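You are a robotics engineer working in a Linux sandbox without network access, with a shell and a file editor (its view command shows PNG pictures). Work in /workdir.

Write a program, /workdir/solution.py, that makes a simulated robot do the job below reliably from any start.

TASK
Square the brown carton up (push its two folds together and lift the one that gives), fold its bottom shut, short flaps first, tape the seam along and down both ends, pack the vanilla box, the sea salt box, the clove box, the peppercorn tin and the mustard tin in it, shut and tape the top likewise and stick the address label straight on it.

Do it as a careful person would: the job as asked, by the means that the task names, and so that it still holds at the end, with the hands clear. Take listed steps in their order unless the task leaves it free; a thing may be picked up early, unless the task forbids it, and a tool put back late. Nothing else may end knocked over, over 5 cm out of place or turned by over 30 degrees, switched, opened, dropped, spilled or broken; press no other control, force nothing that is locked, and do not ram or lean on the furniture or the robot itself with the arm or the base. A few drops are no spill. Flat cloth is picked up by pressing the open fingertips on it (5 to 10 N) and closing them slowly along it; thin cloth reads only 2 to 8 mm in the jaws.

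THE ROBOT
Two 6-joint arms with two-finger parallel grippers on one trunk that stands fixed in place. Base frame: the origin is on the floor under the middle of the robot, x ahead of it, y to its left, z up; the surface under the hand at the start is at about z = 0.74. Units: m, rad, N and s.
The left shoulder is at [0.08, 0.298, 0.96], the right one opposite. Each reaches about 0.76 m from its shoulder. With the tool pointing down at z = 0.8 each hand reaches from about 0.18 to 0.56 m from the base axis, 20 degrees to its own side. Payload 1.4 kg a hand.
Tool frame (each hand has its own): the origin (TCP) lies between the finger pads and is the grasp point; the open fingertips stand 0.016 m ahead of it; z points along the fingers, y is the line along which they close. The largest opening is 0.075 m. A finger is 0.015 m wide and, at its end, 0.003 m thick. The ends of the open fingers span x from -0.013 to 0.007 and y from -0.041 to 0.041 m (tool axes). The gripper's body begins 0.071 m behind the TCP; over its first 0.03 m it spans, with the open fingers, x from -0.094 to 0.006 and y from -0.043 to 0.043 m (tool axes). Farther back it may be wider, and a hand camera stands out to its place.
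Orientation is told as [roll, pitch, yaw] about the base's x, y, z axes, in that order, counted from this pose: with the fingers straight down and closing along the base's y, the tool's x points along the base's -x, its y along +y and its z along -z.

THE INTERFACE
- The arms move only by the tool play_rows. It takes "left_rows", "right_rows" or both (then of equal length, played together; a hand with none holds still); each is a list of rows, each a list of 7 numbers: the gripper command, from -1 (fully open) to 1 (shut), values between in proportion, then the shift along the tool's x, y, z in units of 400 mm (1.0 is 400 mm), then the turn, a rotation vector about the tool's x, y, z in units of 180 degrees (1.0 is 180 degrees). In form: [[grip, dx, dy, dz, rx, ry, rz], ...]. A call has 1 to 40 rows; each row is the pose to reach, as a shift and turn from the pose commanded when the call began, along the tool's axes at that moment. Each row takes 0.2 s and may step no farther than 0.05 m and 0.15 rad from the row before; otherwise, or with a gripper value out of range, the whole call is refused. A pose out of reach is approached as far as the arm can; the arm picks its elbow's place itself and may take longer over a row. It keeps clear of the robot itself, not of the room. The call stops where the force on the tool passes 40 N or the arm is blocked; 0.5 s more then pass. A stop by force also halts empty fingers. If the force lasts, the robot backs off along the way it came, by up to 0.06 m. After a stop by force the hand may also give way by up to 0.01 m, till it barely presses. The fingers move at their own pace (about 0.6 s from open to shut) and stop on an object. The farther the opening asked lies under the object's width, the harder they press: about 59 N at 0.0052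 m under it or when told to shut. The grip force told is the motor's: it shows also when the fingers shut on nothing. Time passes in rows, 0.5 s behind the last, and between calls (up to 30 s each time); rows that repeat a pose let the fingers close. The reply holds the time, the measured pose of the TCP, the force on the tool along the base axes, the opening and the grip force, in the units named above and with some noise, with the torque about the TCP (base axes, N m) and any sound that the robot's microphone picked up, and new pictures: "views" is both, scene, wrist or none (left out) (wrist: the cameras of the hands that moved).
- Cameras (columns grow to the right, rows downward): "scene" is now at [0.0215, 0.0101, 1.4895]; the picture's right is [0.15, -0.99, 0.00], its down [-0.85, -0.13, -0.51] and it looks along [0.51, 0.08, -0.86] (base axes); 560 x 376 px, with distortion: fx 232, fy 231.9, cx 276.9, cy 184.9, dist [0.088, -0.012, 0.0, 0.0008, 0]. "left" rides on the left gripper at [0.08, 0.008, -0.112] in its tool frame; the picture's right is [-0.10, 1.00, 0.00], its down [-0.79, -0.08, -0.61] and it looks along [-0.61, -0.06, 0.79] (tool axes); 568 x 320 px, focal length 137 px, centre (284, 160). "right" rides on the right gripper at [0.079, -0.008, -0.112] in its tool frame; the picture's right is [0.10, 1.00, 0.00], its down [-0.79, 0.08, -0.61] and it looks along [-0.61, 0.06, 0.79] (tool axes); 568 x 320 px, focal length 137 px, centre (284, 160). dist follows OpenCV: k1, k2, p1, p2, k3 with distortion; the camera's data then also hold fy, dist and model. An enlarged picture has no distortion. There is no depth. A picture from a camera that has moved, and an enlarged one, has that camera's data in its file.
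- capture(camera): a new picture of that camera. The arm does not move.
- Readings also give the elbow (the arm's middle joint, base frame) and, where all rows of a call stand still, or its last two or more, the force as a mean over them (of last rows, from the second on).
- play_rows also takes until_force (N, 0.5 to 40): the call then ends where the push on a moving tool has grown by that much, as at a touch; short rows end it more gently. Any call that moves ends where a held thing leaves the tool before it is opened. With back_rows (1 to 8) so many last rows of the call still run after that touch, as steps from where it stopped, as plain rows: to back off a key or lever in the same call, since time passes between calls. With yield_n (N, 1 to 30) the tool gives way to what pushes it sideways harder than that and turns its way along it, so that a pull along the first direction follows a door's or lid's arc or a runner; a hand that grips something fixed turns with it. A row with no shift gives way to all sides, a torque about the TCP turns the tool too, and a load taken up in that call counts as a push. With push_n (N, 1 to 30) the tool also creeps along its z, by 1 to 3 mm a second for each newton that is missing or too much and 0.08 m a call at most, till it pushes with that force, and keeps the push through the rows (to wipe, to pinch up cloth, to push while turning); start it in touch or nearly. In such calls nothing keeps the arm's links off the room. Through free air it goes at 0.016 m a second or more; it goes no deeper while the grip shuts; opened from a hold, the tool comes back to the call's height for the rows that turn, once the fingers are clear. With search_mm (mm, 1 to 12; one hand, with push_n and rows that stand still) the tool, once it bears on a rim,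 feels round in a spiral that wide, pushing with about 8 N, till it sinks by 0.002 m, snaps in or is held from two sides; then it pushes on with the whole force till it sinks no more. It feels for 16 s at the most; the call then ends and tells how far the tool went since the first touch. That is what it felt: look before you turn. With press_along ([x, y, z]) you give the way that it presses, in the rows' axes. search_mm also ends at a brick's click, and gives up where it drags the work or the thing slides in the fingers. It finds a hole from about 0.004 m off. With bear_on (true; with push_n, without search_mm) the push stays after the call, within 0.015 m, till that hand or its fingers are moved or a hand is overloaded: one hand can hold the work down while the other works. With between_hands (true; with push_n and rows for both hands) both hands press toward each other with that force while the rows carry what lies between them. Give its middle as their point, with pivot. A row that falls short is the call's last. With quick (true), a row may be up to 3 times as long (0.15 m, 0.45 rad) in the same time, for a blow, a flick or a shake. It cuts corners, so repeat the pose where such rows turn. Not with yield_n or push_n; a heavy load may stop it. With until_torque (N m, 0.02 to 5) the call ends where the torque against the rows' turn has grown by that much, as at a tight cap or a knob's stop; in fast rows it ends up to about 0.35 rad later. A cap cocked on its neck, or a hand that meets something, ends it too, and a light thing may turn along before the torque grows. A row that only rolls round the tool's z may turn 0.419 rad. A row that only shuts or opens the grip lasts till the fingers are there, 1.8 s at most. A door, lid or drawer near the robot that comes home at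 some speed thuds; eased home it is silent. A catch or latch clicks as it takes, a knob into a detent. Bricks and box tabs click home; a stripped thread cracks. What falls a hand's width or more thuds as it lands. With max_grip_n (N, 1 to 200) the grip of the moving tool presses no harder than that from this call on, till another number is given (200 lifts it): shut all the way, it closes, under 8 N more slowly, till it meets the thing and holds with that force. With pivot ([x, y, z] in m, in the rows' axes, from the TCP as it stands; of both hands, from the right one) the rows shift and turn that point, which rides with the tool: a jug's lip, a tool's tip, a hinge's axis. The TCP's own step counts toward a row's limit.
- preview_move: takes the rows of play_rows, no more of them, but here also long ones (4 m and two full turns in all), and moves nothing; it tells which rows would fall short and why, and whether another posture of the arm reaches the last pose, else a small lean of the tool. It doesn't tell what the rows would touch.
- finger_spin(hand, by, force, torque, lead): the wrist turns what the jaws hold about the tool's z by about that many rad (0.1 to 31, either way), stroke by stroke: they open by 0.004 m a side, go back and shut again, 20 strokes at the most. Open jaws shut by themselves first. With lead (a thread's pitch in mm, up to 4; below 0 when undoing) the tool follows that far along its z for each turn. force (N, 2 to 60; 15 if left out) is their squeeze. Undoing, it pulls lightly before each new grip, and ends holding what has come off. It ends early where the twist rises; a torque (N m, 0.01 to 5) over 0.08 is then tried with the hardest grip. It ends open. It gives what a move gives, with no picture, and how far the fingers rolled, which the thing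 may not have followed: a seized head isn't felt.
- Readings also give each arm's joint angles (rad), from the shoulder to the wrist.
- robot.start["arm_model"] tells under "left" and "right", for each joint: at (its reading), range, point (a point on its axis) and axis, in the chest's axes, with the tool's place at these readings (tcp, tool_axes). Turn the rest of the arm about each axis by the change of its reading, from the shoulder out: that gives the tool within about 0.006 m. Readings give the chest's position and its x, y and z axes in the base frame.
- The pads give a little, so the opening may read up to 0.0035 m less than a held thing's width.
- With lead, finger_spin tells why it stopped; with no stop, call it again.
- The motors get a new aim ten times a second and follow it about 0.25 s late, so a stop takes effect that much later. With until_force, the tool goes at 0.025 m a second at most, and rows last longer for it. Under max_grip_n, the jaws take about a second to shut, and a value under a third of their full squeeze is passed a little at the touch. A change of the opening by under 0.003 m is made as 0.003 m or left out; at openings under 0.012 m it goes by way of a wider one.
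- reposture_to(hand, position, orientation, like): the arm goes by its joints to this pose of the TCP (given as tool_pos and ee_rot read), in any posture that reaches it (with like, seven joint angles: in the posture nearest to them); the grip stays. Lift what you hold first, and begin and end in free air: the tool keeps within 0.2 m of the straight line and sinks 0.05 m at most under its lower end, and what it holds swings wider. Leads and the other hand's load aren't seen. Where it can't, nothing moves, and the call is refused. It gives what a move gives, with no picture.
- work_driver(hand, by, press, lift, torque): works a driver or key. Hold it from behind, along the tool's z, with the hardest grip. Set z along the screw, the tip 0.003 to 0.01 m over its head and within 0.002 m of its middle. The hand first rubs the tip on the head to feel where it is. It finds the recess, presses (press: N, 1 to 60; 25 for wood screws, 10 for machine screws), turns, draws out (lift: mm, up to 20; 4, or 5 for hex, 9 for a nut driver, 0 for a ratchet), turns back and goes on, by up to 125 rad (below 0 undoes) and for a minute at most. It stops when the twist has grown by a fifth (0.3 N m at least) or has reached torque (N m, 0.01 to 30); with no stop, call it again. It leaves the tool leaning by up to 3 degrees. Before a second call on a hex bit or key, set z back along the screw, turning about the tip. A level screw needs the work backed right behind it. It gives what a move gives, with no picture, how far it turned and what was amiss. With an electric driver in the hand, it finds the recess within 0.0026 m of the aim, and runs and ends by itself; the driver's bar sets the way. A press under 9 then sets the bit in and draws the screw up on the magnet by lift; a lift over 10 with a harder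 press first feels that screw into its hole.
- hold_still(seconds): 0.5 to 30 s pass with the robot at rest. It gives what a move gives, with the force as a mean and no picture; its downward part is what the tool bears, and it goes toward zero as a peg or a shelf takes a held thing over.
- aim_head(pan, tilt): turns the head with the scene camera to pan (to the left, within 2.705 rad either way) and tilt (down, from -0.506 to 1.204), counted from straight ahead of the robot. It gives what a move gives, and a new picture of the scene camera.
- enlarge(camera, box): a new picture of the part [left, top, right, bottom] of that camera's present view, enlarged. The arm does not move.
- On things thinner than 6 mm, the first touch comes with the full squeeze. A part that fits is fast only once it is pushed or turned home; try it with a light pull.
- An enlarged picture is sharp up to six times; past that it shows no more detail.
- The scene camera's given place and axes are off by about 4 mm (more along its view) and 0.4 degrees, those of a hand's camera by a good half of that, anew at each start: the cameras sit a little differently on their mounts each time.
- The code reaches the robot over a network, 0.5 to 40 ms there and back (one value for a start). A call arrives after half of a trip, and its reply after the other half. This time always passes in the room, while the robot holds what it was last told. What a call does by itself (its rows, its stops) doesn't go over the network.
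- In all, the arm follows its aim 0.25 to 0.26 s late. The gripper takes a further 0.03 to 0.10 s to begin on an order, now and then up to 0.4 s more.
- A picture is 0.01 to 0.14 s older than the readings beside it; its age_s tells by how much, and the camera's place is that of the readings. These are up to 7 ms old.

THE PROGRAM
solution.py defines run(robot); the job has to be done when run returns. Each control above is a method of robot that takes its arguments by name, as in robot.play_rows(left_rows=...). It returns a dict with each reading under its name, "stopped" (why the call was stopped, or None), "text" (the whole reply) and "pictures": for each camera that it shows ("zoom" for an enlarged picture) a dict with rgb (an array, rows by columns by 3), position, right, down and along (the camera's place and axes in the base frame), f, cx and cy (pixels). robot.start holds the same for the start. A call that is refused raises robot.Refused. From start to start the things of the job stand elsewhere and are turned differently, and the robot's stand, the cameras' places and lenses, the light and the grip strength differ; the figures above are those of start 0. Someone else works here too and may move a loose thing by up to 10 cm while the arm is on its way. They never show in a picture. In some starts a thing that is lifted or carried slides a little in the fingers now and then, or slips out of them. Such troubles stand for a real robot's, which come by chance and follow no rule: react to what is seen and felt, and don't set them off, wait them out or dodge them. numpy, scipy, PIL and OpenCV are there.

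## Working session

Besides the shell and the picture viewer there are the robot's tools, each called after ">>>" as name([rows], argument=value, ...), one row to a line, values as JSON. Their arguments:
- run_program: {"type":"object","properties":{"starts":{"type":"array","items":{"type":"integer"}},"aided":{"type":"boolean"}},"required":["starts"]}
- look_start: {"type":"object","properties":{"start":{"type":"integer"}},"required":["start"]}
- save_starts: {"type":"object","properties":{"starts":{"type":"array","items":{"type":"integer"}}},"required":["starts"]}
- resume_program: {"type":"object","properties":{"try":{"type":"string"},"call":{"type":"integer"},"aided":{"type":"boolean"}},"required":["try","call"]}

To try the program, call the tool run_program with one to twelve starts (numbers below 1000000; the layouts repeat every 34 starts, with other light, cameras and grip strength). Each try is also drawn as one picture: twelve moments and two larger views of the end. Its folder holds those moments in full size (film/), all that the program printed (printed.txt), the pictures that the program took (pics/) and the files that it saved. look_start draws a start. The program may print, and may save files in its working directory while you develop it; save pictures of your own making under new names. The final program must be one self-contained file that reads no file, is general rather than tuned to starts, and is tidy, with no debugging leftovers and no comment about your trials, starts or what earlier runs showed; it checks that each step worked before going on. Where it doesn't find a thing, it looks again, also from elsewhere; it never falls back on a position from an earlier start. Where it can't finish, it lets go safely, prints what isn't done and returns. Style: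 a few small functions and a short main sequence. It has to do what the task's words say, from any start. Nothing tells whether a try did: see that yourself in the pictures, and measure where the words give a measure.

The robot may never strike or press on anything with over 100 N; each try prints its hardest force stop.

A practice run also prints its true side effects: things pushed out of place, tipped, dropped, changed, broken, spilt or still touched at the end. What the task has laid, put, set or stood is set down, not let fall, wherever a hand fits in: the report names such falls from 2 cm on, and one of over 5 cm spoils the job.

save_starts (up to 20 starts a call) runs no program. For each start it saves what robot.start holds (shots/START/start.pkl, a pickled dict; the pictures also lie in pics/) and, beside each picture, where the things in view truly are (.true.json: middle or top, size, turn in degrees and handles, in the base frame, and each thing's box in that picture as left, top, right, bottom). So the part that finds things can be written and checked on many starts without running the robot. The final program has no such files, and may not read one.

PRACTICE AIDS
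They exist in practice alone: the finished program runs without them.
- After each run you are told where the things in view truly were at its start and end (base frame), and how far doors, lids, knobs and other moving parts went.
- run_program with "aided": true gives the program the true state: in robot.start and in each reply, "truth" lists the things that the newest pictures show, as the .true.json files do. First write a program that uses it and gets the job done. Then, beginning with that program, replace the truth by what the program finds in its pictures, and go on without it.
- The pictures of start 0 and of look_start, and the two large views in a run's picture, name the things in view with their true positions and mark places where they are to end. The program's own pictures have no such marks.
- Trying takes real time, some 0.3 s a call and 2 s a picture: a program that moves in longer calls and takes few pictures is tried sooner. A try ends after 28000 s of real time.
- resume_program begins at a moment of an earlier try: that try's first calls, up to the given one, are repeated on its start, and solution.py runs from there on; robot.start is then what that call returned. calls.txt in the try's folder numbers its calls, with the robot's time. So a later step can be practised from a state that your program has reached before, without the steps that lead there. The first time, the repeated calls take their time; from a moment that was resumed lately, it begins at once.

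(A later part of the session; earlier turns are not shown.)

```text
#452 1104s Trying again: the left hand is held up
#528 1274s Trying again: the left hand is held up
#645 1511s Trying again: the hand did not get the label
#665 1550s REACH left hand out of reach, approached as far as the arm can: row 7 (row 7: the arm would meet the other arm; short by 0.023
#665 1550s Stopped: a hand is out of reach. Not done: sticking the label on.
#666 1551s STOP stopped in row 1 (left hand): the arm was blocked (arm near the other arm); the commanded pose is now the measured one
#666 1551s REACH left hand out of reach, approached as far as the arm can: row 1 (row 1: the arm would meet the other arm; short by 0.008
#666 1551s REACH right hand out of reach, approached as far as the arm can: row 1 (row 1: the arm would meet the other arm; short by 0.02
#666 1551s The hands are not clear: stopped in row 1 (left hand): the arm was blocked (arm near the other arm); the commanded pose is now the measured one.
#666 1551s END cpu 116 TRUE[0.51  0.001 0.792] y61.6 up+z tilt0 sh88.6 bot ?,?,90,? top 90,90,90,90

start 68: the program ran to its end; ended at 1443 s after 598 calls; force stops 0; side effects: pc label is still touched; picture: runs/058_start68/film.png
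truly, at the start (base frame, m): vanilla box middle [0.606, 0.135, 0.753], turned 110.0 degrees; brown carton inside top [0.385, 0.07, 0.818], turned -90.0 degrees; sea salt box middle [0.464, 0.319, 0.76], turned 14.0 degrees; clove box middle [0.59, 0.274, 0.758], turned 67.0 degrees; peppercorn tin middle [0.384, 0.235, 0.76], turned 47.0 degrees; mustard tin middle [0.263, 0.365, 0.76], turned 91.0 degrees; address label middle [0.55, -0.275, 0.815], turned -90.0 degrees; brown carton back bottom flap middle [0.341, -0.08, 0.751], turned to 0.0 degrees (shut 90.0, open 0.0); brown carton back wall middle [0.43, -0.08, 0.751], turned to 178.0 degrees (shut 90.0, open 0.0); brown carton front bottom flap middle [0.341, 0.07, 0.742], turned to 0.0 degrees (shut 90.0, open 0.0); brown carton left bottom flap middle [0.345, 0.1, 0.748], turned to 0.0 degrees (shut 90.0, open 0.0); brown carton left wall middle [0.43, 0.1, 0.748], turned to 2.0 degrees (shut 90.0, open 0.0); brown carton back top flap middle [0.519, -0.08, 0.751], turned to 0.0 degrees (shut 90.0, open 0.0); brown carton front top flap middle [0.519, 0.07, 0.742], turned to 0.0 degrees (shut 90.0, open 0.0); brown carton left top flap middle [0.515, 0.1, 0.748], turned to 0.0 degrees (shut 90.0, open 0.0); label feeder middle [0.576, -0.275, 0.777], turned -90.0 degrees
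truly, at the end (base frame, m): brown carton middle [0.53, 0.071, 0.792], turned -28.0 degrees; address label middle [0.367, -0.299, 1.002], turned -165.0 degrees; red tape gun middle [0.438, -0.395, 0.769], turned 6.0 degrees; brown carton left top flap middle [0.434, 0.034, 0.839], turned to 90.0 degrees (shut 90.0, open 0.0); brown carton left wall middle [0.4, 0.052, 0.792], turned to 89.6 degrees (shut 90.0, open 0.0); label feeder middle [0.576, -0.275, 0.777], turned -90.0 degrees; brown carton back top flap middle [0.477, -0.032, 0.843], turned to 90.1 degrees (shut 90.0, open 0.0); brown carton back wall middle [0.459, -0.066, 0.792], turned to 90.4 degrees (shut 90.0, open 0.0); brown carton front top flap middle [0.512, 0.037, 0.843], turned to 90.3 degrees (shut 90.0, open 0.0)
truly, parts that move: brown carton back bottom flap turns from 90 (shut) to 0 (open) degrees: 0 at the start, 0 to 90.5 on the way, 90 at the end; brown carton back wall turns from 90 (shut) to 0 (open) degrees: 178 at the start, 45 to 178 on the way, 90.4 at the end; brown carton front bottom flap turns from 90 (shut) to 0 (open) degrees: 0 at the start, 0 to 90.5 on the way, 90 at the end; brown carton left bottom flap turns from 90 (shut) to 0 (open) degrees: 0 at the start, 0 to 153.1 on the way, 89.7 at the end; brown carton left wall turns from 90 (shut) to 0 (open) degrees: 2 at the start, 2 to 135 on the way, 89.6 at the end; brown carton back top flap turns from 90 (shut) to 0 (open) degrees: 0 at the start, -6.8 to 90.3 on the way, 90.1 at the end; brown carton front top flap turns from 90 (shut) to 0 (open) degrees: 0 at the start, -0.3 to 90.3 on the way, 90.3 at the end; brown carton left top flap turns from 90 (shut) to 0 (open) degrees: 0 at the start, -50.8 to 131.7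 on the way, 90 at the end
#370 960s STOP stopped in row 3 (left hand): the held thing left the tool; the commanded pose is now the measured one
#370 960s Trying again: stopped in row 3 (left hand): the held thing left the tool; the commanded pose is now the measured one
#540 1347s Trying again: the hand did not get the label
#553 1368s Trying again: cannot find the address label
#567 1391s Trying again: cannot find the address label
#581 1414s Trying again: cannot find the address label
#595 1436s Stopped: cannot find the address label. Not done: sticking the label on.
#598 1443s END cpu 156 TRUE[0.494 0.002 0.792] y62.3 up+z tilt0 sh90.4 bot ?,90,?,? top 90,90,90,?

start 73: the program ran to its end; ended at 1392 s after 571 calls; force stops 0; side effects: none; picture: runs/058_start73/film.png
truly, at the start (base frame, m): brown carton middle [0.45, 0.012, 0.742], turned -3.0 degrees; vanilla box middle [0.386, 0.277, 0.753], turned -67.0 degrees; brown carton inside top [0.448, -0.033, 0.818], turned -3.0 degrees; sea salt box middle [0.676, 0.411, 0.76], turned -3.0 degrees; clove box middle [0.503, 0.323, 0.758], turned 123.0 degrees; peppercorn tin middle [0.646, 0.317, 0.76], turned -72.0 degrees; mustard tin middle [0.517, 0.437, 0.76], turned -42.0 degrees; address label middle [0.516, -0.251, 0.815], turned -86.0 degrees; brown carton left bottom flap middle [0.415, -0.071, 0.748], turned to 0.0 degrees (shut 90.0, open 0.0); brown carton left wall middle [0.42, 0.013, 0.748], turned to 2.0 degrees (shut 90.0, open 0.0); brown carton front bottom flap middle [0.445, -0.077, 0.742], turned to 0.0 degrees (shut 90.0, open 0.0); brown carton left top flap middle [0.425, 0.098, 0.748], turned to 0.0 degrees (shut 90.0, open 0.0); brown carton front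 top flap middle [0.455, 0.1, 0.742], turned to 0.0 degrees (shut 90.0, open 0.0); label feeder middle [0.542, -0.249, 0.777], turned -86.0 degrees; brown carton back bottom flap middle [0.595, -0.086, 0.751], turned to 0.0 degrees (shut 90.0, open 0.0); brown carton back wall middle [0.6, 0.003, 0.751], turned to 178.0 degrees (shut 90.0, open 0.0)
truly, at the end (base frame, m): brown carton middle [0.506, 0.042, 0.792], turned -25.0 degrees; vanilla box middle [0.463, 0.03, 0.76], turned -22.0 degrees; sea salt box middle [0.416, -0.024, 0.767], turned -25.0 degrees; clove box middle [0.549, -0.023, 0.765], turned 157.0 degrees; peppercorn tin middle [0.521, -0.087, 0.767], turned -92.0 degrees; mustard tin middle [0.475, -0.047, 0.765], turned -152.0 degrees; address label middle [0.472, -0.06, 0.845], turned -115.0 degrees; brown carton back top flap middle [0.463, -0.065, 0.843], turned to 90.0 degrees (shut 90.0, open 0.0); red tape gun middle [0.487, -0.436, 0.769], turned 16.0 degrees; brown carton back wall middle [0.447, -0.1, 0.792], turned to 92.1 degrees (shut 90.0, open 0.0); label feeder middle [0.542, -0.249, 0.777], turned -86.0 degrees; brown carton left top flap middle [0.415, 0.001, 0.839], turned to 89.9 degrees (shut 90.0, open 0.0); brown carton left wall middle [0.38, 0.016, 0.792], turned to 87.9 degrees (shut 90.0, open 0.0); brown carton right top flap middle [0.539, -0.058, 0.839], turned to 89.9 degrees (shut 90.0, open 0.0); brown carton front top flap middle [0.491, 0.008, 0.843], turned to 90.2 degrees (shut 90.0, open 0.0); brown carton back bottom flap middle [0.463, -0.065, 0.742], turned to 90.0 degrees (shut 90.0, open 0.0)
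truly, parts that move: brown carton left bottom flap turns from 90 (shut) to 0 (open) degrees: 0 at the start, 0 to 152.9 on the way, 89.7 at the end; brown carton left wall turns from 90 (shut) to 0 (open) degrees: 2 at the start, 2 to 135 on the way, 87.9 at the end; brown carton front bottom flap turns from 90 (shut) to 0 (open) degrees: 0 at the start, 0 to 90.4 on the way, 90 at the end; brown carton left top flap turns from 90 (shut) to 0 (open) degrees: 0 at the start, -58.8 to 132.1 on the way, 89.9 at the end; brown carton front top flap turns from 90 (shut) to 0 (open) degrees: 0 at the start, 0 to 90.3 on the way, 90.2 at the end; brown carton back bottom flap turns from 90 (shut) to 0 (open) degrees: 0 at the start, 0 to 90.4 on the way, 90 at the end; brown carton back wall turns from 90 (shut) to 0 (open) degrees: 178 at the start, 45 to 178 on the way, 92.1 at the end; brown carton back top flap turns from 90 (shut) to 0 (open) degrees: 0 at the start, -4.5 to 90.3 on the way, 90 at the end
#446 1136s Trying again: the left hand is held up
#568 1383s REACH right hand out of reach, approached as far as the arm can: row 3 (row 3: the arm would meet the other arm; short by 0.00
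#568 1383s Stopped: a hand is out of reach. Not done: sticking the label on.
#571 1392s END cpu 135 TRUE[ 0.474 -0.028  0.792] y65.4 up+z tilt0 sh92.1 bot ?,?,?,? top 90,90,90,90

start 71: the program ran to its end; ended at 1457 s after 597 calls; force stops 0; side effects: none; picture: runs/058_start71/film.png
truly, at the start (base frame, m): brown carton middle [0.368, -0.005, 0.742], turned -76.0 degrees; vanilla box middle [0.581, 0.259, 0.753], turned 52.0 degrees; brown carton inside top [0.324, -0.015, 0.818], turned -76.0 degrees; sea salt box middle [0.327, 0.289, 0.76], turned 107.0 degrees; clove box middle [0.423, 0.207, 0.758], turned 8.0 degrees; peppercorn tin middle [0.309, 0.194, 0.76], turned -67.0 degrees; mustard tin middle [0.425, 0.351, 0.76], turned 87.0 degrees; address label middle [0.462, -0.317, 0.815], turned -74.0 degrees; brown carton back bottom flap middle [0.317, -0.171, 0.751], turned to 0.0 degrees (shut 90.0, open 0.0); brown carton front bottom flap middle [0.281, -0.026, 0.742], turned to 0.0 degrees (shut 90.0, open 0.0); brown carton back wall middle [0.403, -0.151, 0.751], turned to 178.0 degrees (shut 90.0, open 0.0); brown carton left bottom flap middle [0.278, 0.005, 0.748], turned to 0.0 degrees (shut 90.0, open 0.0); brown carton left wall middle [0.361, 0.024, 0.748], turned to 2.0 degrees (shut 90.0, open 0.0); brown carton back top flap middle [0.489, -0.13, 0.751], turned to 0.0 degrees (shut 90.0, open 0.0); brown carton front top flap middle [0.454, 0.016, 0.742], turned to 0.0 degrees (shut 90.0, open 0.0); brown carton left top flap middle [0.443, 0.044, 0.748], turned to 0.0 degrees (shut 90.0, open 0.0)
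truly, at the end (base frame, m): brown carton middle [0.543, 0.08, 0.792], turned -30.0 degrees; vanilla box middle [0.497, 0.069, 0.76], turned -29.0 degrees; brown carton inside top [0.504, 0.013, 0.748], turned -30.0 degrees; sea salt box middle [0.446, 0.023, 0.767], turned -31.0 degrees; clove box middle [0.581, 0.011, 0.765], turned -30.0 degrees; peppercorn tin middle [0.549, -0.05, 0.767], turned -99.0 degrees; mustard tin middle [0.502, -0.006, 0.765], turned 71.0 degrees; address label middle [0.507, -0.021, 0.846], turned -121.0 degrees; label feeder middle [0.486, -0.31, 0.777], turned -74.0 degrees; brown carton left top flap middle [0.447, 0.047, 0.839], turned to 89.9 degrees (shut 90.0, open 0.0); red tape gun middle [0.462, -0.476, 0.769], turned 15.0 degrees; brown carton left wall middle [0.413, 0.066, 0.792], turned to 88.6 degrees (shut 90.0, open 0.0); brown carton front top flap middle [0.524, 0.047, 0.843], turned to 90.2 degrees (shut 90.0, open 0.0); brown carton back wall middle [0.469, -0.055, 0.792], turned to 91.4 degrees (shut 90.0, open 0.0); brown carton back top flap middle [0.488, -0.022, 0.843], turned to 90.1 degrees (shut 90.0, open 0.0); brown carton left bottom flap middle [0.447, 0.047, 0.745], turned to 89.7 degrees (shut 90.0, open 0.0)
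truly, parts that move: brown carton back bottom flap turns from 90 (shut) to 0 (open) degrees: 0 at the start, 0 to 90.5 on the way, 90 at the end; brown carton front bottom flap turns from 90 (shut) to 0 (open) degrees: 0 at the start, 0 to 90.5 on the way, 90 at the end; brown carton back wall turns from 90 (shut) to 0 (open) degrees: 178 at the start, 45 to 178 on the way, 91.4 at the end; brown carton left bottom flap turns from 90 (shut) to 0 (open) degrees: 0 at the start, 0 to 153.6 on the way, 89.7 at the end; brown carton left wall turns from 90 (shut) to 0 (open) degrees: 2 at the start, 2 to 135 on the way, 88.6 at the end; brown carton back top flap turns from 90 (shut) to 0 (open) degrees: 0 at the start, -6.5 to 90.3 on the way, 90.1 at the end; brown carton front top flap turns from 90 (shut) to 0 (open) degrees: 0 at the start, -0.8 to 90.3 on the way, 90.2 at the end; brown carton left top flap turns from 90 (shut) to 0 (open) degrees: 0 at the start, -48 to 132 on the way, 89.9 at the end
#431 1088s Trying again: a long flap did not close
#594 1449s REACH right hand out of reach, approached as far as the arm can: row 8 (row 8: the arm would meet the other arm; short by 0.01
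#594 1449s Stopped: a hand is out of reach. Not done: sticking the label on.
#597 1457s END cpu 128 TRUE[0.505 0.013 0.792] y60.0 up+z tilt0 sh91.4 bot ?,90,?,? top 90,90,90,?

start 77: the program ran to its end; ended at 1354 s after 555 calls; force stops 0; side effects: none; picture: runs/058_start77/film.png
truly, at the start (base frame, m): brown carton middle [0.343, 0.038, 0.742], turned -72.0 degrees; vanilla box middle [0.486, 0.383, 0.753], turned 0.0 degrees; brown carton inside top [0.301, 0.025, 0.818], turned -72.0 degrees; sea salt box middle [0.516, 0.2, 0.76], turned 162.0 degrees; clove box middle [0.264, 0.315, 0.758], turned 171.0 degrees; peppercorn tin middle [0.273, 0.445, 0.76], turned -155.0 degrees; mustard tin middle [0.388, 0.252, 0.76], turned 33.0 degrees; address label middle [0.474, -0.295, 0.815], turned -87.0 degrees; brown carton front bottom flap middle [0.259, 0.011, 0.742], turned to 0.0 degrees (shut 90.0, open 0.0); brown carton left bottom flap middle [0.253, 0.041, 0.748], turned to 0.0 degrees (shut 90.0, open 0.0); brown carton back bottom flap middle [0.305, -0.132, 0.751], turned to 0.0 degrees (shut 90.0, open 0.0); brown carton left wall middle [0.334, 0.067, 0.748], turned to 2.0 degrees (shut 90.0, open 0.0); brown carton back wall middle [0.389, -0.104, 0.751], turned to 178.0 degrees (shut 90.0, open 0.0); brown carton left top flap middle [0.415, 0.093, 0.748], turned to 0.0 degrees (shut 90.0, open 0.0); brown carton front top flap middle [0.428, 0.066, 0.742], turned to 0.0 degrees (shut 90.0, open 0.0); brown carton back top flap middle [0.474, -0.077, 0.751], turned to 0.0 degrees (shut 90.0, open 0.0)
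truly, at the end (base frame, m): brown carton middle [0.518, 0.089, 0.792], turned -25.0 degrees; vanilla box middle [0.471, 0.08, 0.76], turned -24.0 degrees; brown carton inside top [0.486, 0.019, 0.748], turned -25.0 degrees; sea salt box middle [0.422, 0.024, 0.767], turned 155.0 degrees; clove box middle [0.568, 0.024, 0.765], turned 156.0 degrees; peppercorn tin middle [0.534, -0.041, 0.767], turned 94.0 degrees; mustard tin middle [0.49, 0.001, 0.765], turned 52.0 degrees; address label middle [0.491, -0.015, 0.845], turned -115.0 degrees; label feeder middle [0.499, -0.294, 0.777], turned -87.0 degrees; brown carton left top flap middle [0.427, 0.048, 0.839], turned to 89.8 degrees (shut 90.0, open 0.0); brown carton left wall middle [0.392, 0.062, 0.792], turned to 87.5 degrees (shut 90.0, open 0.0); red tape gun middle [0.489, -0.493, 0.769], turned 21.0 degrees; brown carton front top flap middle [0.502, 0.054, 0.843], turned to 89.6 degrees (shut 90.0, open 0.0); brown carton back wall middle [0.46, -0.053, 0.792], turned to 92.5 degrees (shut 90.0, open 0.0); brown carton back top flap middle [0.476, -0.019, 0.843], turned to 90.1 degrees (shut 90.0, open 0.0); brown carton left bottom flap middle [0.427, 0.048, 0.745], turned to 89.7 degrees (shut 90.0, open 0.0)
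truly, parts that move: brown carton front bottom flap turns from 90 (shut) to 0 (open) degrees: 0 at the start, 0 to 90.4 on the way, 90 at the end; brown carton left bottom flap turns from 90 (shut) to 0 (open) degrees: 0 at the start, 0 to 153.2 on the way, 89.7 at the end; brown carton back bottom flap turns from 90 (shut) to 0 (open) degrees: 0 at the start, 0 to 90.4 on the way, 90 at the end; brown carton left wall turns from 90 (shut) to 0 (open) degrees: 2 at the start, 2 to 135 on the way, 87.5 at the end; brown carton back wall turns from 90 (shut) to 0 (open) degrees: 178 at the start, 45 to 178 on the way, 92.5 at the end; brown carton left top flap turns from 90 (shut) to 0 (open) degrees: 0 at the start, -51.1 to 132 on the way, 89.8 at the end; brown carton front top flap turns from 90 (shut) to 0 (open) degrees: 0 at the start, -0.6 to 90.3 on the way, 89.6 at the end; brown carton back top flap turns from 90 (shut) to 0 (open) degrees: 0 at the start, -7 to 90.3 on the way, 90.1 at the end
#421 1078s Trying again: a long flap did not close
#523 1290s STOP stopped in row 4 (right hand): the held thing left the tool; the commanded pose is now the measured one
#523 1290s Trying again: stopped in row 4 (right hand): the held thing left the tool; the commanded pose is now the measured one
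#555 1354s END cpu 124 TRUE[0.486 0.019 0.792] y65.4 up+z tilt0 sh92.5 bot ?,90,?,? top 90,90,90,?

start 87: the program ran to its end; ended at 1870 s after 778 calls; force stops 0; side effects: none; picture: runs/058_start87/film.png
truly, at the start (base frame, m): vanilla box middle [0.329, 0.383, 0.753], turned 1.0 degrees; brown carton inside top [0.359, 0.127, 0.818], turned -116.0 degrees; sea salt box middle [0.498, 0.452, 0.76], turned 133.0 degrees; clove box middle [0.579, 0.183, 0.758], turned -32.0 degrees; peppercorn tin middle [0.378, 0.483, 0.76], turned 178.0 degrees; mustard tin middle [0.459, 0.316, 0.76], turned -108.0 degrees; address label middle [0.475, -0.269, 0.815], turned -84.0 degrees; brown carton back bottom flap middle [0.254, 0.012, 0.751], turned to 0.0 degrees (shut 90.0, open 0.0); brown carton back wall middle [0.333, -0.028, 0.751], turned to 178.0 degrees (shut 90.0, open 0.0); brown carton back top flap middle [0.413, -0.067, 0.751], turned to 0.0 degrees (shut 90.0, open 0.0); brown carton front bottom flap middle [0.32, 0.146, 0.742], turned to 0.0 degrees (shut 90.0, open 0.0); brown carton left bottom flap middle [0.336, 0.171, 0.748], turned to 0.0 degrees (shut 90.0, open 0.0); brown carton left wall middle [0.413, 0.134, 0.748], turned to 2.0 degrees (shut 90.0, open 0.0); brown carton left top flap middle [0.489, 0.097, 0.748], turned to 0.0 degrees (shut 90.0, open 0.0); label feeder middle [0.501, -0.266, 0.777], turned -84.0 degrees
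truly, at the end (base frame, m): brown carton middle [0.51, 0.072, 0.792], turned -34.0 degrees; vanilla box middle [0.46, 0.06, 0.76], turned -40.0 degrees; sea salt box middle [0.404, 0.017, 0.767], turned 147.0 degrees; clove box middle [0.544, -0.006, 0.765], turned 147.0 degrees; peppercorn tin middle [0.504, -0.063, 0.767], turned 43.0 degrees; mustard tin middle [0.463, -0.012, 0.763], turned 141.0 degrees; address label middle [0.475, -0.269, 0.815], turned -84.0 degrees; label feeder middle [0.501, -0.266, 0.777], turned -84.0 degrees; red tape gun middle [0.454, -0.46, 0.769], turned 49.0 degrees; brown carton left top flap middle [0.413, 0.046, 0.839], turned to 90.0 degrees (shut 90.0, open 0.0); brown carton left wall middle [0.381, 0.066, 0.792], turned to 87.7 degrees (shut 90.0, open 0.0); brown carton back wall middle [0.429, -0.059, 0.792], turned to 92.3 degrees (shut 90.0, open 0.0); brown carton back top flap middle [0.45, -0.027, 0.843], turned to 90.0 degrees (shut 90.0, open 0.0); brown carton front top flap middle [0.489, 0.04, 0.843], turned to 90.3 degrees (shut 90.0, open 0.0); brown carton right top flap middle [0.525, -0.033, 0.839], turned to 90.0 degrees (shut 90.0, open 0.0); brown carton left bottom flap middle [0.413, 0.046, 0.745], turned to 89.7 degrees (shut 90.0, open 0.0)
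truly, parts that move: brown carton back bottom flap turns from 90 (shut) to 0 (open) degrees: 0 at the start, 0 to 90.4 on the way, 90 at the end; brown carton back wall turns from 90 (shut) to 0 (open) degrees: 178 at the start, 45 to 178 on the way, 92.3 at the end; brown carton back top flap turns from 90 (shut) to 0 (open) degrees: 0 at the start, -6.6 to 90.3 on the way, 90 at the end; brown carton front bottom flap turns from 90 (shut) to 0 (open) degrees: 0 at the start, 0 to 90.5 on the way, 90 at the end; brown carton left bottom flap turns from 90 (shut) to 0 (open) degrees: 0 at the start, 0 to 153.6 on the way, 89.7 at the end; brown carton left wall turns from 90 (shut) to 0 (open) degrees: 2 at the start, 2 to 135 on the way, 87.7 at the end; brown carton left top flap turns from 90 (shut) to 0 (open) degrees: 0 at the start, -52.8 to 132.1 on the way, 90 at the end; brown carton front top flap turns from 90 (shut) to 0 (open) degrees: 0 at the start, 0 to 90.3 on the way, 90.3 at the end
#296 778s Trying again: the sea salt box is not where it was
#465 1178s Trying again: the tape did not stick
#473 1198s Trying again: the tape did not stick
#496 1246s Trying again: the tape was not cut
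#548 1363s Trying again: the tape did not stick
#585 1440s Trying again: the tape does not cover the seam
#605 1480s Trying again: the tape gun is not where it was
#635 1543s Trying again: the tape did not stick
#643 1562s Trying again: the tape did not stick
#651 1580s Trying again: the tape did not stick
#659 1600s Trying again: the tape did not stick
#695 1686s REACH right hand out of reach, approached as far as the arm can: row 32 (row 32: the arm would meet the other arm; short by 0.
#695 1686s Trying again: a hand is out of reach
#701 1702s REACH right hand out of reach, approached as far as the arm can: row 3 (row 3: the arm would meet the other arm; short by 0.01
#701 1702s Trying again: a hand is out of reach
#707 1713s REACH right hand out of reach, approached as far as the arm can: row 3 (row 3: the arm would meet the other arm; short by 0.01
#707 1713s Trying again: a hand is out of reach
#713 1723s REACH right hand out of reach, approached as far as the arm can: row 3 (row 3: the arm would meet the other arm; short by 0.01
#713 1723s Trying again: a hand is out of reach
#719 1734s REACH right hand out of reach, approached as far as the arm can: row 3 (row 3: the arm would meet the other arm; short by 0.01
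#719 1734s Trying again: a hand is out of reach
#776 1868s Stopped: the tape does not cover the seam. Not done: taping its top, putting the tape gun back, sticking the label on.
#778 1870s END cpu 147 TRUE[0.467 0.008 0.792] y56.0 up+z tilt0 sh92.3 bot ?,?,?,? top 90,90,90,90

start 91: the program ran to its end; ended at 555 s after 204 calls; force stops 0; side effects: pc carton back bottom is still touched; pc carton front bottom is still touched; pc gun is still touched; picture: runs/058_start91/film.png
truly, at the start (base frame, m): vanilla box middle [0.431, 0.236, 0.753], turned 53.0 degrees; brown carton inside top [0.474, -0.035, 0.818], turned -94.0 degrees; sea salt box middle [0.576, 0.156, 0.76], turned -79.0 degrees; clove box middle [0.497, 0.374, 0.758], turned 70.0 degrees; peppercorn tin middle [0.319, 0.15, 0.76], turned -6.0 degrees; mustard tin middle [0.284, 0.27, 0.76], turned 12.0 degrees; address label middle [0.602, -0.361, 0.815], turned -92.0 degrees; brown carton back bottom flap middle [0.419, -0.181, 0.751], turned to 0.0 degrees (shut 90.0, open 0.0); brown carton front bottom flap middle [0.43, -0.032, 0.742], turned to 0.0 degrees (shut 90.0, open 0.0); brown carton left bottom flap middle [0.436, -0.002, 0.748], turned to 0.0 degrees (shut 90.0, open 0.0); brown carton back wall middle [0.508, -0.187, 0.751], turned to 178.0 degrees (shut 90.0, open 0.0); brown carton left wall middle [0.52, -0.008, 0.748], turned to 2.0 degrees (shut 90.0, open 0.0); brown carton back top flap middle [0.596, -0.193, 0.751], turned to 0.0 degrees (shut 90.0, open 0.0); brown carton front top flap middle [0.607, -0.044, 0.742], turned to 0.0 degrees (shut 90.0, open 0.0); brown carton left top flap middle [0.605, -0.013, 0.748], turned to 0.0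 degrees (shut 90.0, open 0.0); label feeder middle [0.628, -0.362, 0.777], turned -92.0 degrees
truly, at the end (base frame, m): brown carton middle [0.45, -0.05, 0.866], turned -28.0 degrees; vanilla box middle [0.361, 0.374, 0.753], turned 20.0 degrees; brown carton inside top [0.486, 0.018, 0.911], turned -28.0 degrees; sea salt box middle [0.405, 0.279, 0.76], turned 0.0 degrees; clove box middle [0.497, 0.374, 0.758], turned 70.0 degrees; peppercorn tin middle [0.506, 0.259, 0.76], turned -21.0 degrees; mustard tin middle [0.284, 0.27, 0.76], turned 12.0 degrees; address label middle [0.602, -0.361, 0.815], turned -92.0 degrees; brown carton left bottom flap middle [0.427, 0.047, 0.911], turned to 92.6 degrees (shut 90.0, open 0.0); brown carton left wall middle [0.394, 0.066, 0.866], turned to 87.4 degrees (shut 90.0, open 0.0); brown carton front bottom flap middle [0.468, -0.016, 0.917], turned to 90.4 degrees (shut 90.0, open 0.0); red tape gun middle [0.639, -0.066, 1.022], turned -124.0 degrees; brown carton back bottom flap middle [0.509, 0.049, 0.917], turned to 90.4 degrees (shut 90.0, open 0.0); brown carton back wall middle [0.527, 0.083, 0.866], turned to 92.6 degrees (shut 90.0, open 0.0); brown carton right bottom flap middle [0.55, -0.015, 0.911], turned to 93.3 degrees (shut 90.0, open 0.0); brown carton left top flap middle [0.394, 0.066, 0.781], turned to -0.0 degrees (shut 90.0, open 0.0)
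truly, parts that move: brown carton back bottom flap turns from 90 (shut) to 0 (open) degrees: 0 at the start, 0 to 90.4 on the way, 90.4 at the end; brown carton front bottom flap turns from 90 (shut) to 0 (open) degrees: 0 at the start, 0 to 90.4 on the way, 90.4 at the end; brown carton left bottom flap turns from 90 (shut) to 0 (open) degrees: 0 at the start, 0 to 152.6 on the way, 92.6 at the end; brown carton back wall turns from 90 (shut) to 0 (open) degrees: 178 at the start, 45 to 178 on the way, 92.6 at the end; brown carton left wall turns from 90 (shut) to 0 (open) degrees: 2 at the start, 2 to 135 on the way, 87.4 at the end; brown carton back top flap turns from 90 (shut) to 0 (open) degrees: 0 at the start, 0 to 1 on the way, 0.9 at the end; brown carton front top flap turns from 90 (shut) to 0 (open) degrees: 0 at the start, -0.6 to 4.3 on the way, 1.8 at the end; brown carton left top flap turns from 90 (shut) to 0 (open) degrees: 0 at the start, 0 to 0 on the way, -0 at the end
#202 553s STOP stopped in row 15 (right hand): the arm was blocked; the commanded pose is now the measured one
#203 554s STOP stopped in row 3 (right hand): the arm was blocked; the commanded pose is now the measured one
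^^^^^^^^^^^^^^^^^^^^^^^^^^^^^^^^^^^^^^^^^^
  File "solution.py", line 239, in move
    self.play(frames[1:], **options)
    ~~~~~~~~~^^^^^^^^^^^^^^^^^^^^^^^
  File "solution.py", line 2179, in g
    r = f(b, *a, **k); after(b, r, *a, **k); return r
  File "solution.py", line 278, in play
    self.play(self.fill({h: (h.q,) for h in halted}, again), stalls)
    ~~~~~~~~~^^^^^^^^^^^^^^^^^^^^^^^^^^^^^^^^^^^^^^^^^^^^^^^^^^^^^^^
  File "solution.py", line 2179, in g
    r = f(b, *a, **k); after(b, r, *a, **k); return r
  File "solution.py", line 278, in play
    self.play(self.fill({h: (h.q,) for h in halted}, again), stalls)
    ~~~~~~~~~^^^^^^^^^^^^^^^^^^^^^^^^^^^^^^^^^^^^^^^^^^^^^^^^^^^^^^^
  File "solution.py", line 2179, in g
    r = f(b, *a, **k); after(b, r, *a, **k); return r
                       ~~~~~^^^^^^^^^^^^^^^
TypeError: _played() takes 3 positional arguments but 4 were given

#204 556s END cpu 59 TRUE[0.486 0.018 0.866] y62.3 up-z tilt0 sh92.6 bot 90,93,90,93 top ?,-0,?,?

start 99: the program ran to its end; ended at 113 s after 47 calls; force stops 0; side effects: none; picture: runs/058_start99/film.png
truly, at the start (base frame, m): vanilla box middle [0.415, 0.296, 0.753], turned 4.0 degrees; brown carton inside top [0.407, 0.099, 0.818], turned -98.0 degrees; sea salt box middle [0.548, 0.46, 0.76], turned -114.0 degrees; clove box middle [0.607, 0.283, 0.758], turned -12.0 degrees; peppercorn tin middle [0.439, 0.493, 0.76], turned 38.0 degrees; mustard tin middle [0.526, 0.338, 0.76], turned 11.0 degrees; address label middle [0.589, -0.199, 0.815], turned -93.0 degrees; brown carton back bottom flap middle [0.342, -0.043, 0.751], turned to 0.0 degrees (shut 90.0, open 0.0); brown carton back wall middle [0.43, -0.056, 0.751], turned to 178.0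 degrees (shut 90.0, open 0.0); brown carton front bottom flap middle [0.364, 0.106, 0.742], turned to 0.0 degrees (shut 90.0, open 0.0); brown carton left bottom flap middle [0.372, 0.135, 0.748], turned to 0.0 degrees (shut 90.0, open 0.0); brown carton left wall middle [0.456, 0.123, 0.748], turned to 2.0 degrees (shut 90.0, open 0.0); brown carton back top flap middle [0.517, -0.069, 0.751], turned to 0.0 degrees (shut 90.0, open 0.0); brown carton left top flap middle [0.54, 0.11, 0.748], turned to 0.0 degrees (shut 90.0, open 0.0); label feeder middle [0.615, -0.2, 0.777], turned -93.0 degrees
truly, at the end (base frame, m): brown carton middle [0.452, 0.093, 0.742], turned -98.0 degrees; vanilla box middle [0.415, 0.296, 0.753], turned 4.0 degrees; brown carton inside top [0.407, 0.099, 0.818], turned -98.0 degrees; sea salt box middle [0.545, 0.457, 0.76], turned -114.0 degrees; clove box middle [0.607, 0.283, 0.758], turned -12.0 degrees; peppercorn tin middle [0.439, 0.493, 0.76], turned 38.0 degrees; mustard tin middle [0.526, 0.338, 0.76], turned 11.0 degrees; address label middle [0.589, -0.199, 0.815], turned -93.0 degrees; brown carton left top flap middle [0.54, 0.11, 0.748], turned to 0.0 degrees (shut 90.0, open 0.0); brown carton left wall middle [0.456, 0.123, 0.748], turned to 2.0 degrees (shut 90.0, open 0.0); brown carton left bottom flap middle [0.372, 0.135, 0.748], turned to 0.0 degrees (shut 90.0, open 0.0); brown carton front top flap middle [0.539, 0.08, 0.742], turned to 0.0 degrees (shut 90.0, open 0.0); brown carton front bottom flap middle [0.364, 0.106, 0.742], turned to 0.0 degrees (shut 90.0, open 0.0); carton leaflet middle [0.822, 0.126, 0.873], turned -89.0 degrees
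truly, parts that move: brown carton back bottom flap turns from 90 (shut) to 0 (open) degrees: 0 at the start, 0 to 0 on the way, 0 at the end; brown carton back wall turns from 90 (shut) to 0 (open) degrees: 178 at the start, 178 to 178 on the way, 178 at the end; brown carton front bottom flap turns from 90 (shut) to 0 (open) degrees: 0 at the start, 0 to 0 on the way, 0 at the end; brown carton left bottom flap turns from 90 (shut) to 0 (open) degrees: 0 at the start, 0 to 0 on the way, 0 at the end; brown carton left wall turns from 90 (shut) to 0 (open) degrees: 2 at the start, 2 to 2 on the way, 2 at the end; brown carton back top flap turns from 90 (shut) to 0 (open) degrees: 0 at the start, 0 to 0 on the way, 0 at the end; brown carton left top flap turns from 90 (shut) to 0 (open) degrees: 0 at the start, 0 to 0 on the way, 0 at the end; brown carton front top flap turns from 90 (shut) to 0 (open) degrees: 0 at the start, 0 to 0 on the way, 0 at the end
#46 112s STOP stopped in row 3 (left hand): the held thing left the tool; the commanded pose is now the measured one
#46 112s Trying again: stopped in row 3 (left hand): the held thing left the tool; the commanded pose is now the measured one
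#47 113s Trying again: the left hand cannot reach [0.553 0.472 0.832]
#47 113s Trying again: the left hand cannot reach [0.553 0.472 0.832]
#47 113s Trying again: the left hand cannot reach [0.553 0.472 0.832]
#47 113s Stopped: the left hand cannot reach [0.553 0.472 0.832]. Not done: looking over the table, squaring the carton, shutting its bottom, taping its bottom, packing it, shutting its top, taping its top, putting the tape gun back, sticking the label on.
#47 113s The hands are not clear: the left hand cannot reach [0.553 0.472 0.832].
#47 113s END cpu 33 TRUE[0.452 0.093 0.819] y-8.5 up+y tilt0 sh178.0 bot 0,0,?,? top 0,0,?,?

start 69: the program ran to its end; ended at 1551 s after 640 calls; force stops 1, the hardest at 40 N; side effects: none; picture: runs/058_start69/film.png
truly, at the start (base frame, m): brown carton middle [0.28, 0.075, 0.742], turned -79.0 degrees; vanilla box middle [0.496, 0.252, 0.753], turned 93.0 degrees; brown carton inside top [0.236, 0.066, 0.818], turned -79.0 degrees; sea salt box middle [0.577, 0.37, 0.76], turned -152.0 degrees; clove box middle [0.532, 0.118, 0.758], turned -177.0 degrees; peppercorn tin middle [0.241, 0.431, 0.76], turned 174.0 degrees; mustard tin middle [0.354, 0.27, 0.76], turned 170.0 degrees; address label middle [0.55, -0.254, 0.815], turned -85.0 degrees; brown carton back wall middle [0.308, -0.072, 0.751], turned to 178.0 degrees (shut 90.0, open 0.0); brown carton left wall middle [0.274, 0.104, 0.748], turned to 2.0 degrees (shut 90.0, open 0.0); brown carton back bottom flap middle [0.221, -0.089, 0.751], turned to 0.0 degrees (shut 90.0, open 0.0); brown carton front bottom flap middle [0.193, 0.058, 0.742], turned to 0.0 degrees (shut 90.0, open 0.0); brown carton left bottom flap middle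 [0.191, 0.089, 0.748], turned to 0.0 degrees (shut 90.0, open 0.0); brown carton back top flap middle [0.395, -0.056, 0.751], turned to 0.0 degrees (shut 90.0, open 0.0); brown carton front top flap middle [0.367, 0.091, 0.742], turned to 0.0 degrees (shut 90.0, open 0.0); brown carton left top flap middle [0.358, 0.12, 0.748], turned to 0.0 degrees (shut 90.0, open 0.0)
truly, at the end (base frame, m): brown carton middle [0.527, 0.059, 0.792], turned -29.0 degrees; vanilla box middle [0.486, 0.043, 0.76], turned 149.0 degrees; brown carton inside top [0.489, -0.008, 0.748], turned -29.0 degrees; sea salt box middle [0.432, -0.001, 0.767], turned 150.0 degrees; clove box middle [0.571, -0.008, 0.765], turned 152.0 degrees; peppercorn tin middle [0.535, -0.072, 0.767], turned -144.0 degrees; mustard tin middle [0.493, -0.029, 0.765], turned 127.0 degrees; address label middle [0.489, -0.042, 0.845], turned -119.0 degrees; red tape gun middle [0.416, -0.43, 0.769], turned -9.0 degrees; brown carton left top flap middle [0.432, 0.025, 0.839], turned to 89.9 degrees (shut 90.0, open 0.0); brown carton back top flap middle [0.475, -0.044, 0.843], turned to 90.1 degrees (shut 90.0, open 0.0); brown carton left wall middle [0.398, 0.043, 0.792], turned to 88.0 degrees (shut 90.0, open 0.0); brown carton back wall middle [0.456, -0.078, 0.792], turned to 92.0 degrees (shut 90.0, open 0.0); label feeder middle [0.576, -0.252, 0.777], turned -85.0 degrees; brown carton front top flap middle [0.508, 0.026, 0.843], turned to 90.2 degrees (shut 90.0, open 0.0); brown carton right top flap middle [0.551, -0.044, 0.839], turned to 89.9 degrees (shut 90.0, open 0.0)
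truly, parts that move: brown carton back wall turns from 90 (shut) to 0 (open) degrees: 178 at the start, 45 to 178 on the way, 92 at the end; brown carton left wall turns from 90 (shut) to 0 (open) degrees: 2 at the start, 2 to 135 on the way, 88 at the end; brown carton back bottom flap turns from 90 (shut) to 0 (open) degrees: 0 at the start, 0 to 90.4 on the way, 90 at the end; brown carton front bottom flap turns from 90 (shut) to 0 (open) degrees: 0 at the start, 0 to 90.4 on the way, 90 at the end; brown carton left bottom flap turns from 90 (shut) to 0 (open) degrees: 0 at the start, 0 to 152.2 on the way, 89.7 at the end; brown carton back top flap turns from 90 (shut) to 0 (open) degrees: 0 at the start, -6.3 to 90.3 on the way, 90.1 at the end; brown carton front top flap turns from 90 (shut) to 0 (open) degrees: 0 at the start, -0.4 to 90.3 on the way, 90.2 at the end; brown carton left top flap turns from 90 (shut) to 0 (open) degrees: 0 at the start, -53.6 to 132.1 on the way, 89.9 at the end
#97 234s STOP stopped in row 3 (right hand): the force on the tool passed its limit at 40 N (the readings are from after the stop); the commanded pose is now the me
#97 234s Trying again: stopped in row 3 (right hand): the force on the tool passed its limit at 40 N (the readings are from after the stop); the commanded pose is now the measured one
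#468 1169s Trying again: a long flap did not close
#640 1551s END cpu 149 TRUE[ 0.489 -0.008  0.792] y60.8 up+z tilt0 sh92.0 bot ?,?,?,? top 90,90,90,90

start 72: the program ran to its end; ended at 1259 s after 501 calls; force stops 0; side effects: none; picture: runs/058_start72/film.png
truly, at the start (base frame, m): vanilla box middle [0.662, 0.198, 0.753], turned -65.0 degrees; brown carton inside top [0.426, 0.112, 0.818], turned -95.0 degrees; sea salt box middle [0.665, 0.316, 0.76], turned -13.0 degrees; clove box middle [0.556, 0.336, 0.758], turned 65.0 degrees; peppercorn tin middle [0.58, 0.503, 0.76], turned 152.0 degrees; mustard tin middle [0.574, 0.229, 0.76], turned -180.0 degrees; address label middle [0.678, -0.262, 0.815], turned -80.0 degrees; brown carton back bottom flap middle [0.37, -0.034, 0.751], turned to 0.0 degrees (shut 90.0, open 0.0); brown carton front bottom flap middle [0.382, 0.115, 0.742], turned to 0.0 degrees (shut 90.0, open 0.0); brown carton left bottom flap middle [0.389, 0.145, 0.748], turned to 0.0 degrees (shut 90.0, open 0.0); brown carton back wall middle [0.459, -0.041, 0.751], turned to 178.0 degrees (shut 90.0, open 0.0); brown carton left wall middle [0.473, 0.138, 0.748], turned to 2.0 degrees (shut 90.0, open 0.0); brown carton back top flap middle [0.547, -0.049, 0.751], turned to 0.0 degrees (shut 90.0, open 0.0); brown carton left top flap middle [0.558, 0.131, 0.748], turned to 0.0 degrees (shut 90.0, open 0.0)
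truly, at the end (base frame, m): brown carton middle [0.539, 0.056, 0.792], turned -29.0 degrees; vanilla box middle [0.493, 0.045, 0.76], turned -31.0 degrees; brown carton inside top [0.502, -0.011, 0.748], turned -29.0 degrees; sea salt box middle [0.442, 0.0, 0.767], turned -30.0 degrees; clove box middle [0.577, -0.012, 0.765], turned -29.0 degrees; peppercorn tin middle [0.547, -0.073, 0.767], turned 153.0 degrees; mustard tin middle [0.499, -0.03, 0.765], turned 106.0 degrees; address label middle [0.5, -0.047, 0.845], turned -119.0 degrees; brown carton left top flap middle [0.444, 0.022, 0.839], turned to 89.9 degrees (shut 90.0, open 0.0); brown carton back wall middle [0.468, -0.08, 0.792], turned to 91.5 degrees (shut 90.0, open 0.0); brown carton back top flap middle [0.486, -0.047, 0.843], turned to 90.0 degrees (shut 90.0, open 0.0); brown carton left wall middle [0.41, 0.04, 0.792], turned to 88.5 degrees (shut 90.0, open 0.0); brown carton front top flap middle [0.521, 0.023, 0.843], turned to 90.2 degrees (shut 90.0, open 0.0); brown carton right top flap middle [0.563, -0.046, 0.839], turned to 89.9 degrees (shut 90.0, open 0.0); brown carton left bottom flap middle [0.444, 0.022, 0.745], turned to 89.7 degrees (shut 90.0, open 0.0); brown carton back bottom flap middle [0.486, -0.047, 0.742], turned to 90.0 degrees (shut 90.0, open 0.0)
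truly, parts that move: brown carton back bottom flap turns from 90 (shut) to 0 (open) degrees: 0 at the start, 0 to 90.4 on the way, 90 at the end; brown carton front bottom flap turns from 90 (shut) to 0 (open) degrees: 0 at the start, 0 to 90.5 on the way, 90 at the end; brown carton left bottom flap turns from 90 (shut) to 0 (open) degrees: 0 at the start, 0 to 153.2 on the way, 89.7 at the end; brown carton back wall turns from 90 (shut) to 0 (open) degrees: 178 at the start, 45 to 178 on the way, 91.5 at the end; brown carton left wall turns from 90 (shut) to 0 (open) degrees: 2 at the start, 2 to 135 on the way, 88.5 at the end; brown carton back top flap turns from 90 (shut) to 0 (open) degrees: 0 at the start, -6.8 to 90.3 on the way, 90 at the end; brown carton left top flap turns from 90 (shut) to 0 (open) degrees: 0 at the start, -51.9 to 132 on the way, 89.9 at the end; brown carton front top flap turns from 90 (shut) to 0 (open) degrees: 0 at the start, 0 to 90.3 on the way, 90.2 at the end
#498 1250s REACH right hand out of reach, approached as far as the arm can: row 5 (row 5: the arm would meet the other arm; short by 0.01
#498 1250s Stopped: a hand is out of reach. Not done: sticking the label on.
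#501 1259s END cpu 110 TRUE[ 0.502 -0.011  0.792] y60.9 up+z tilt0 sh91.5 bot ?,90,90,? top 90,90,90,90
```

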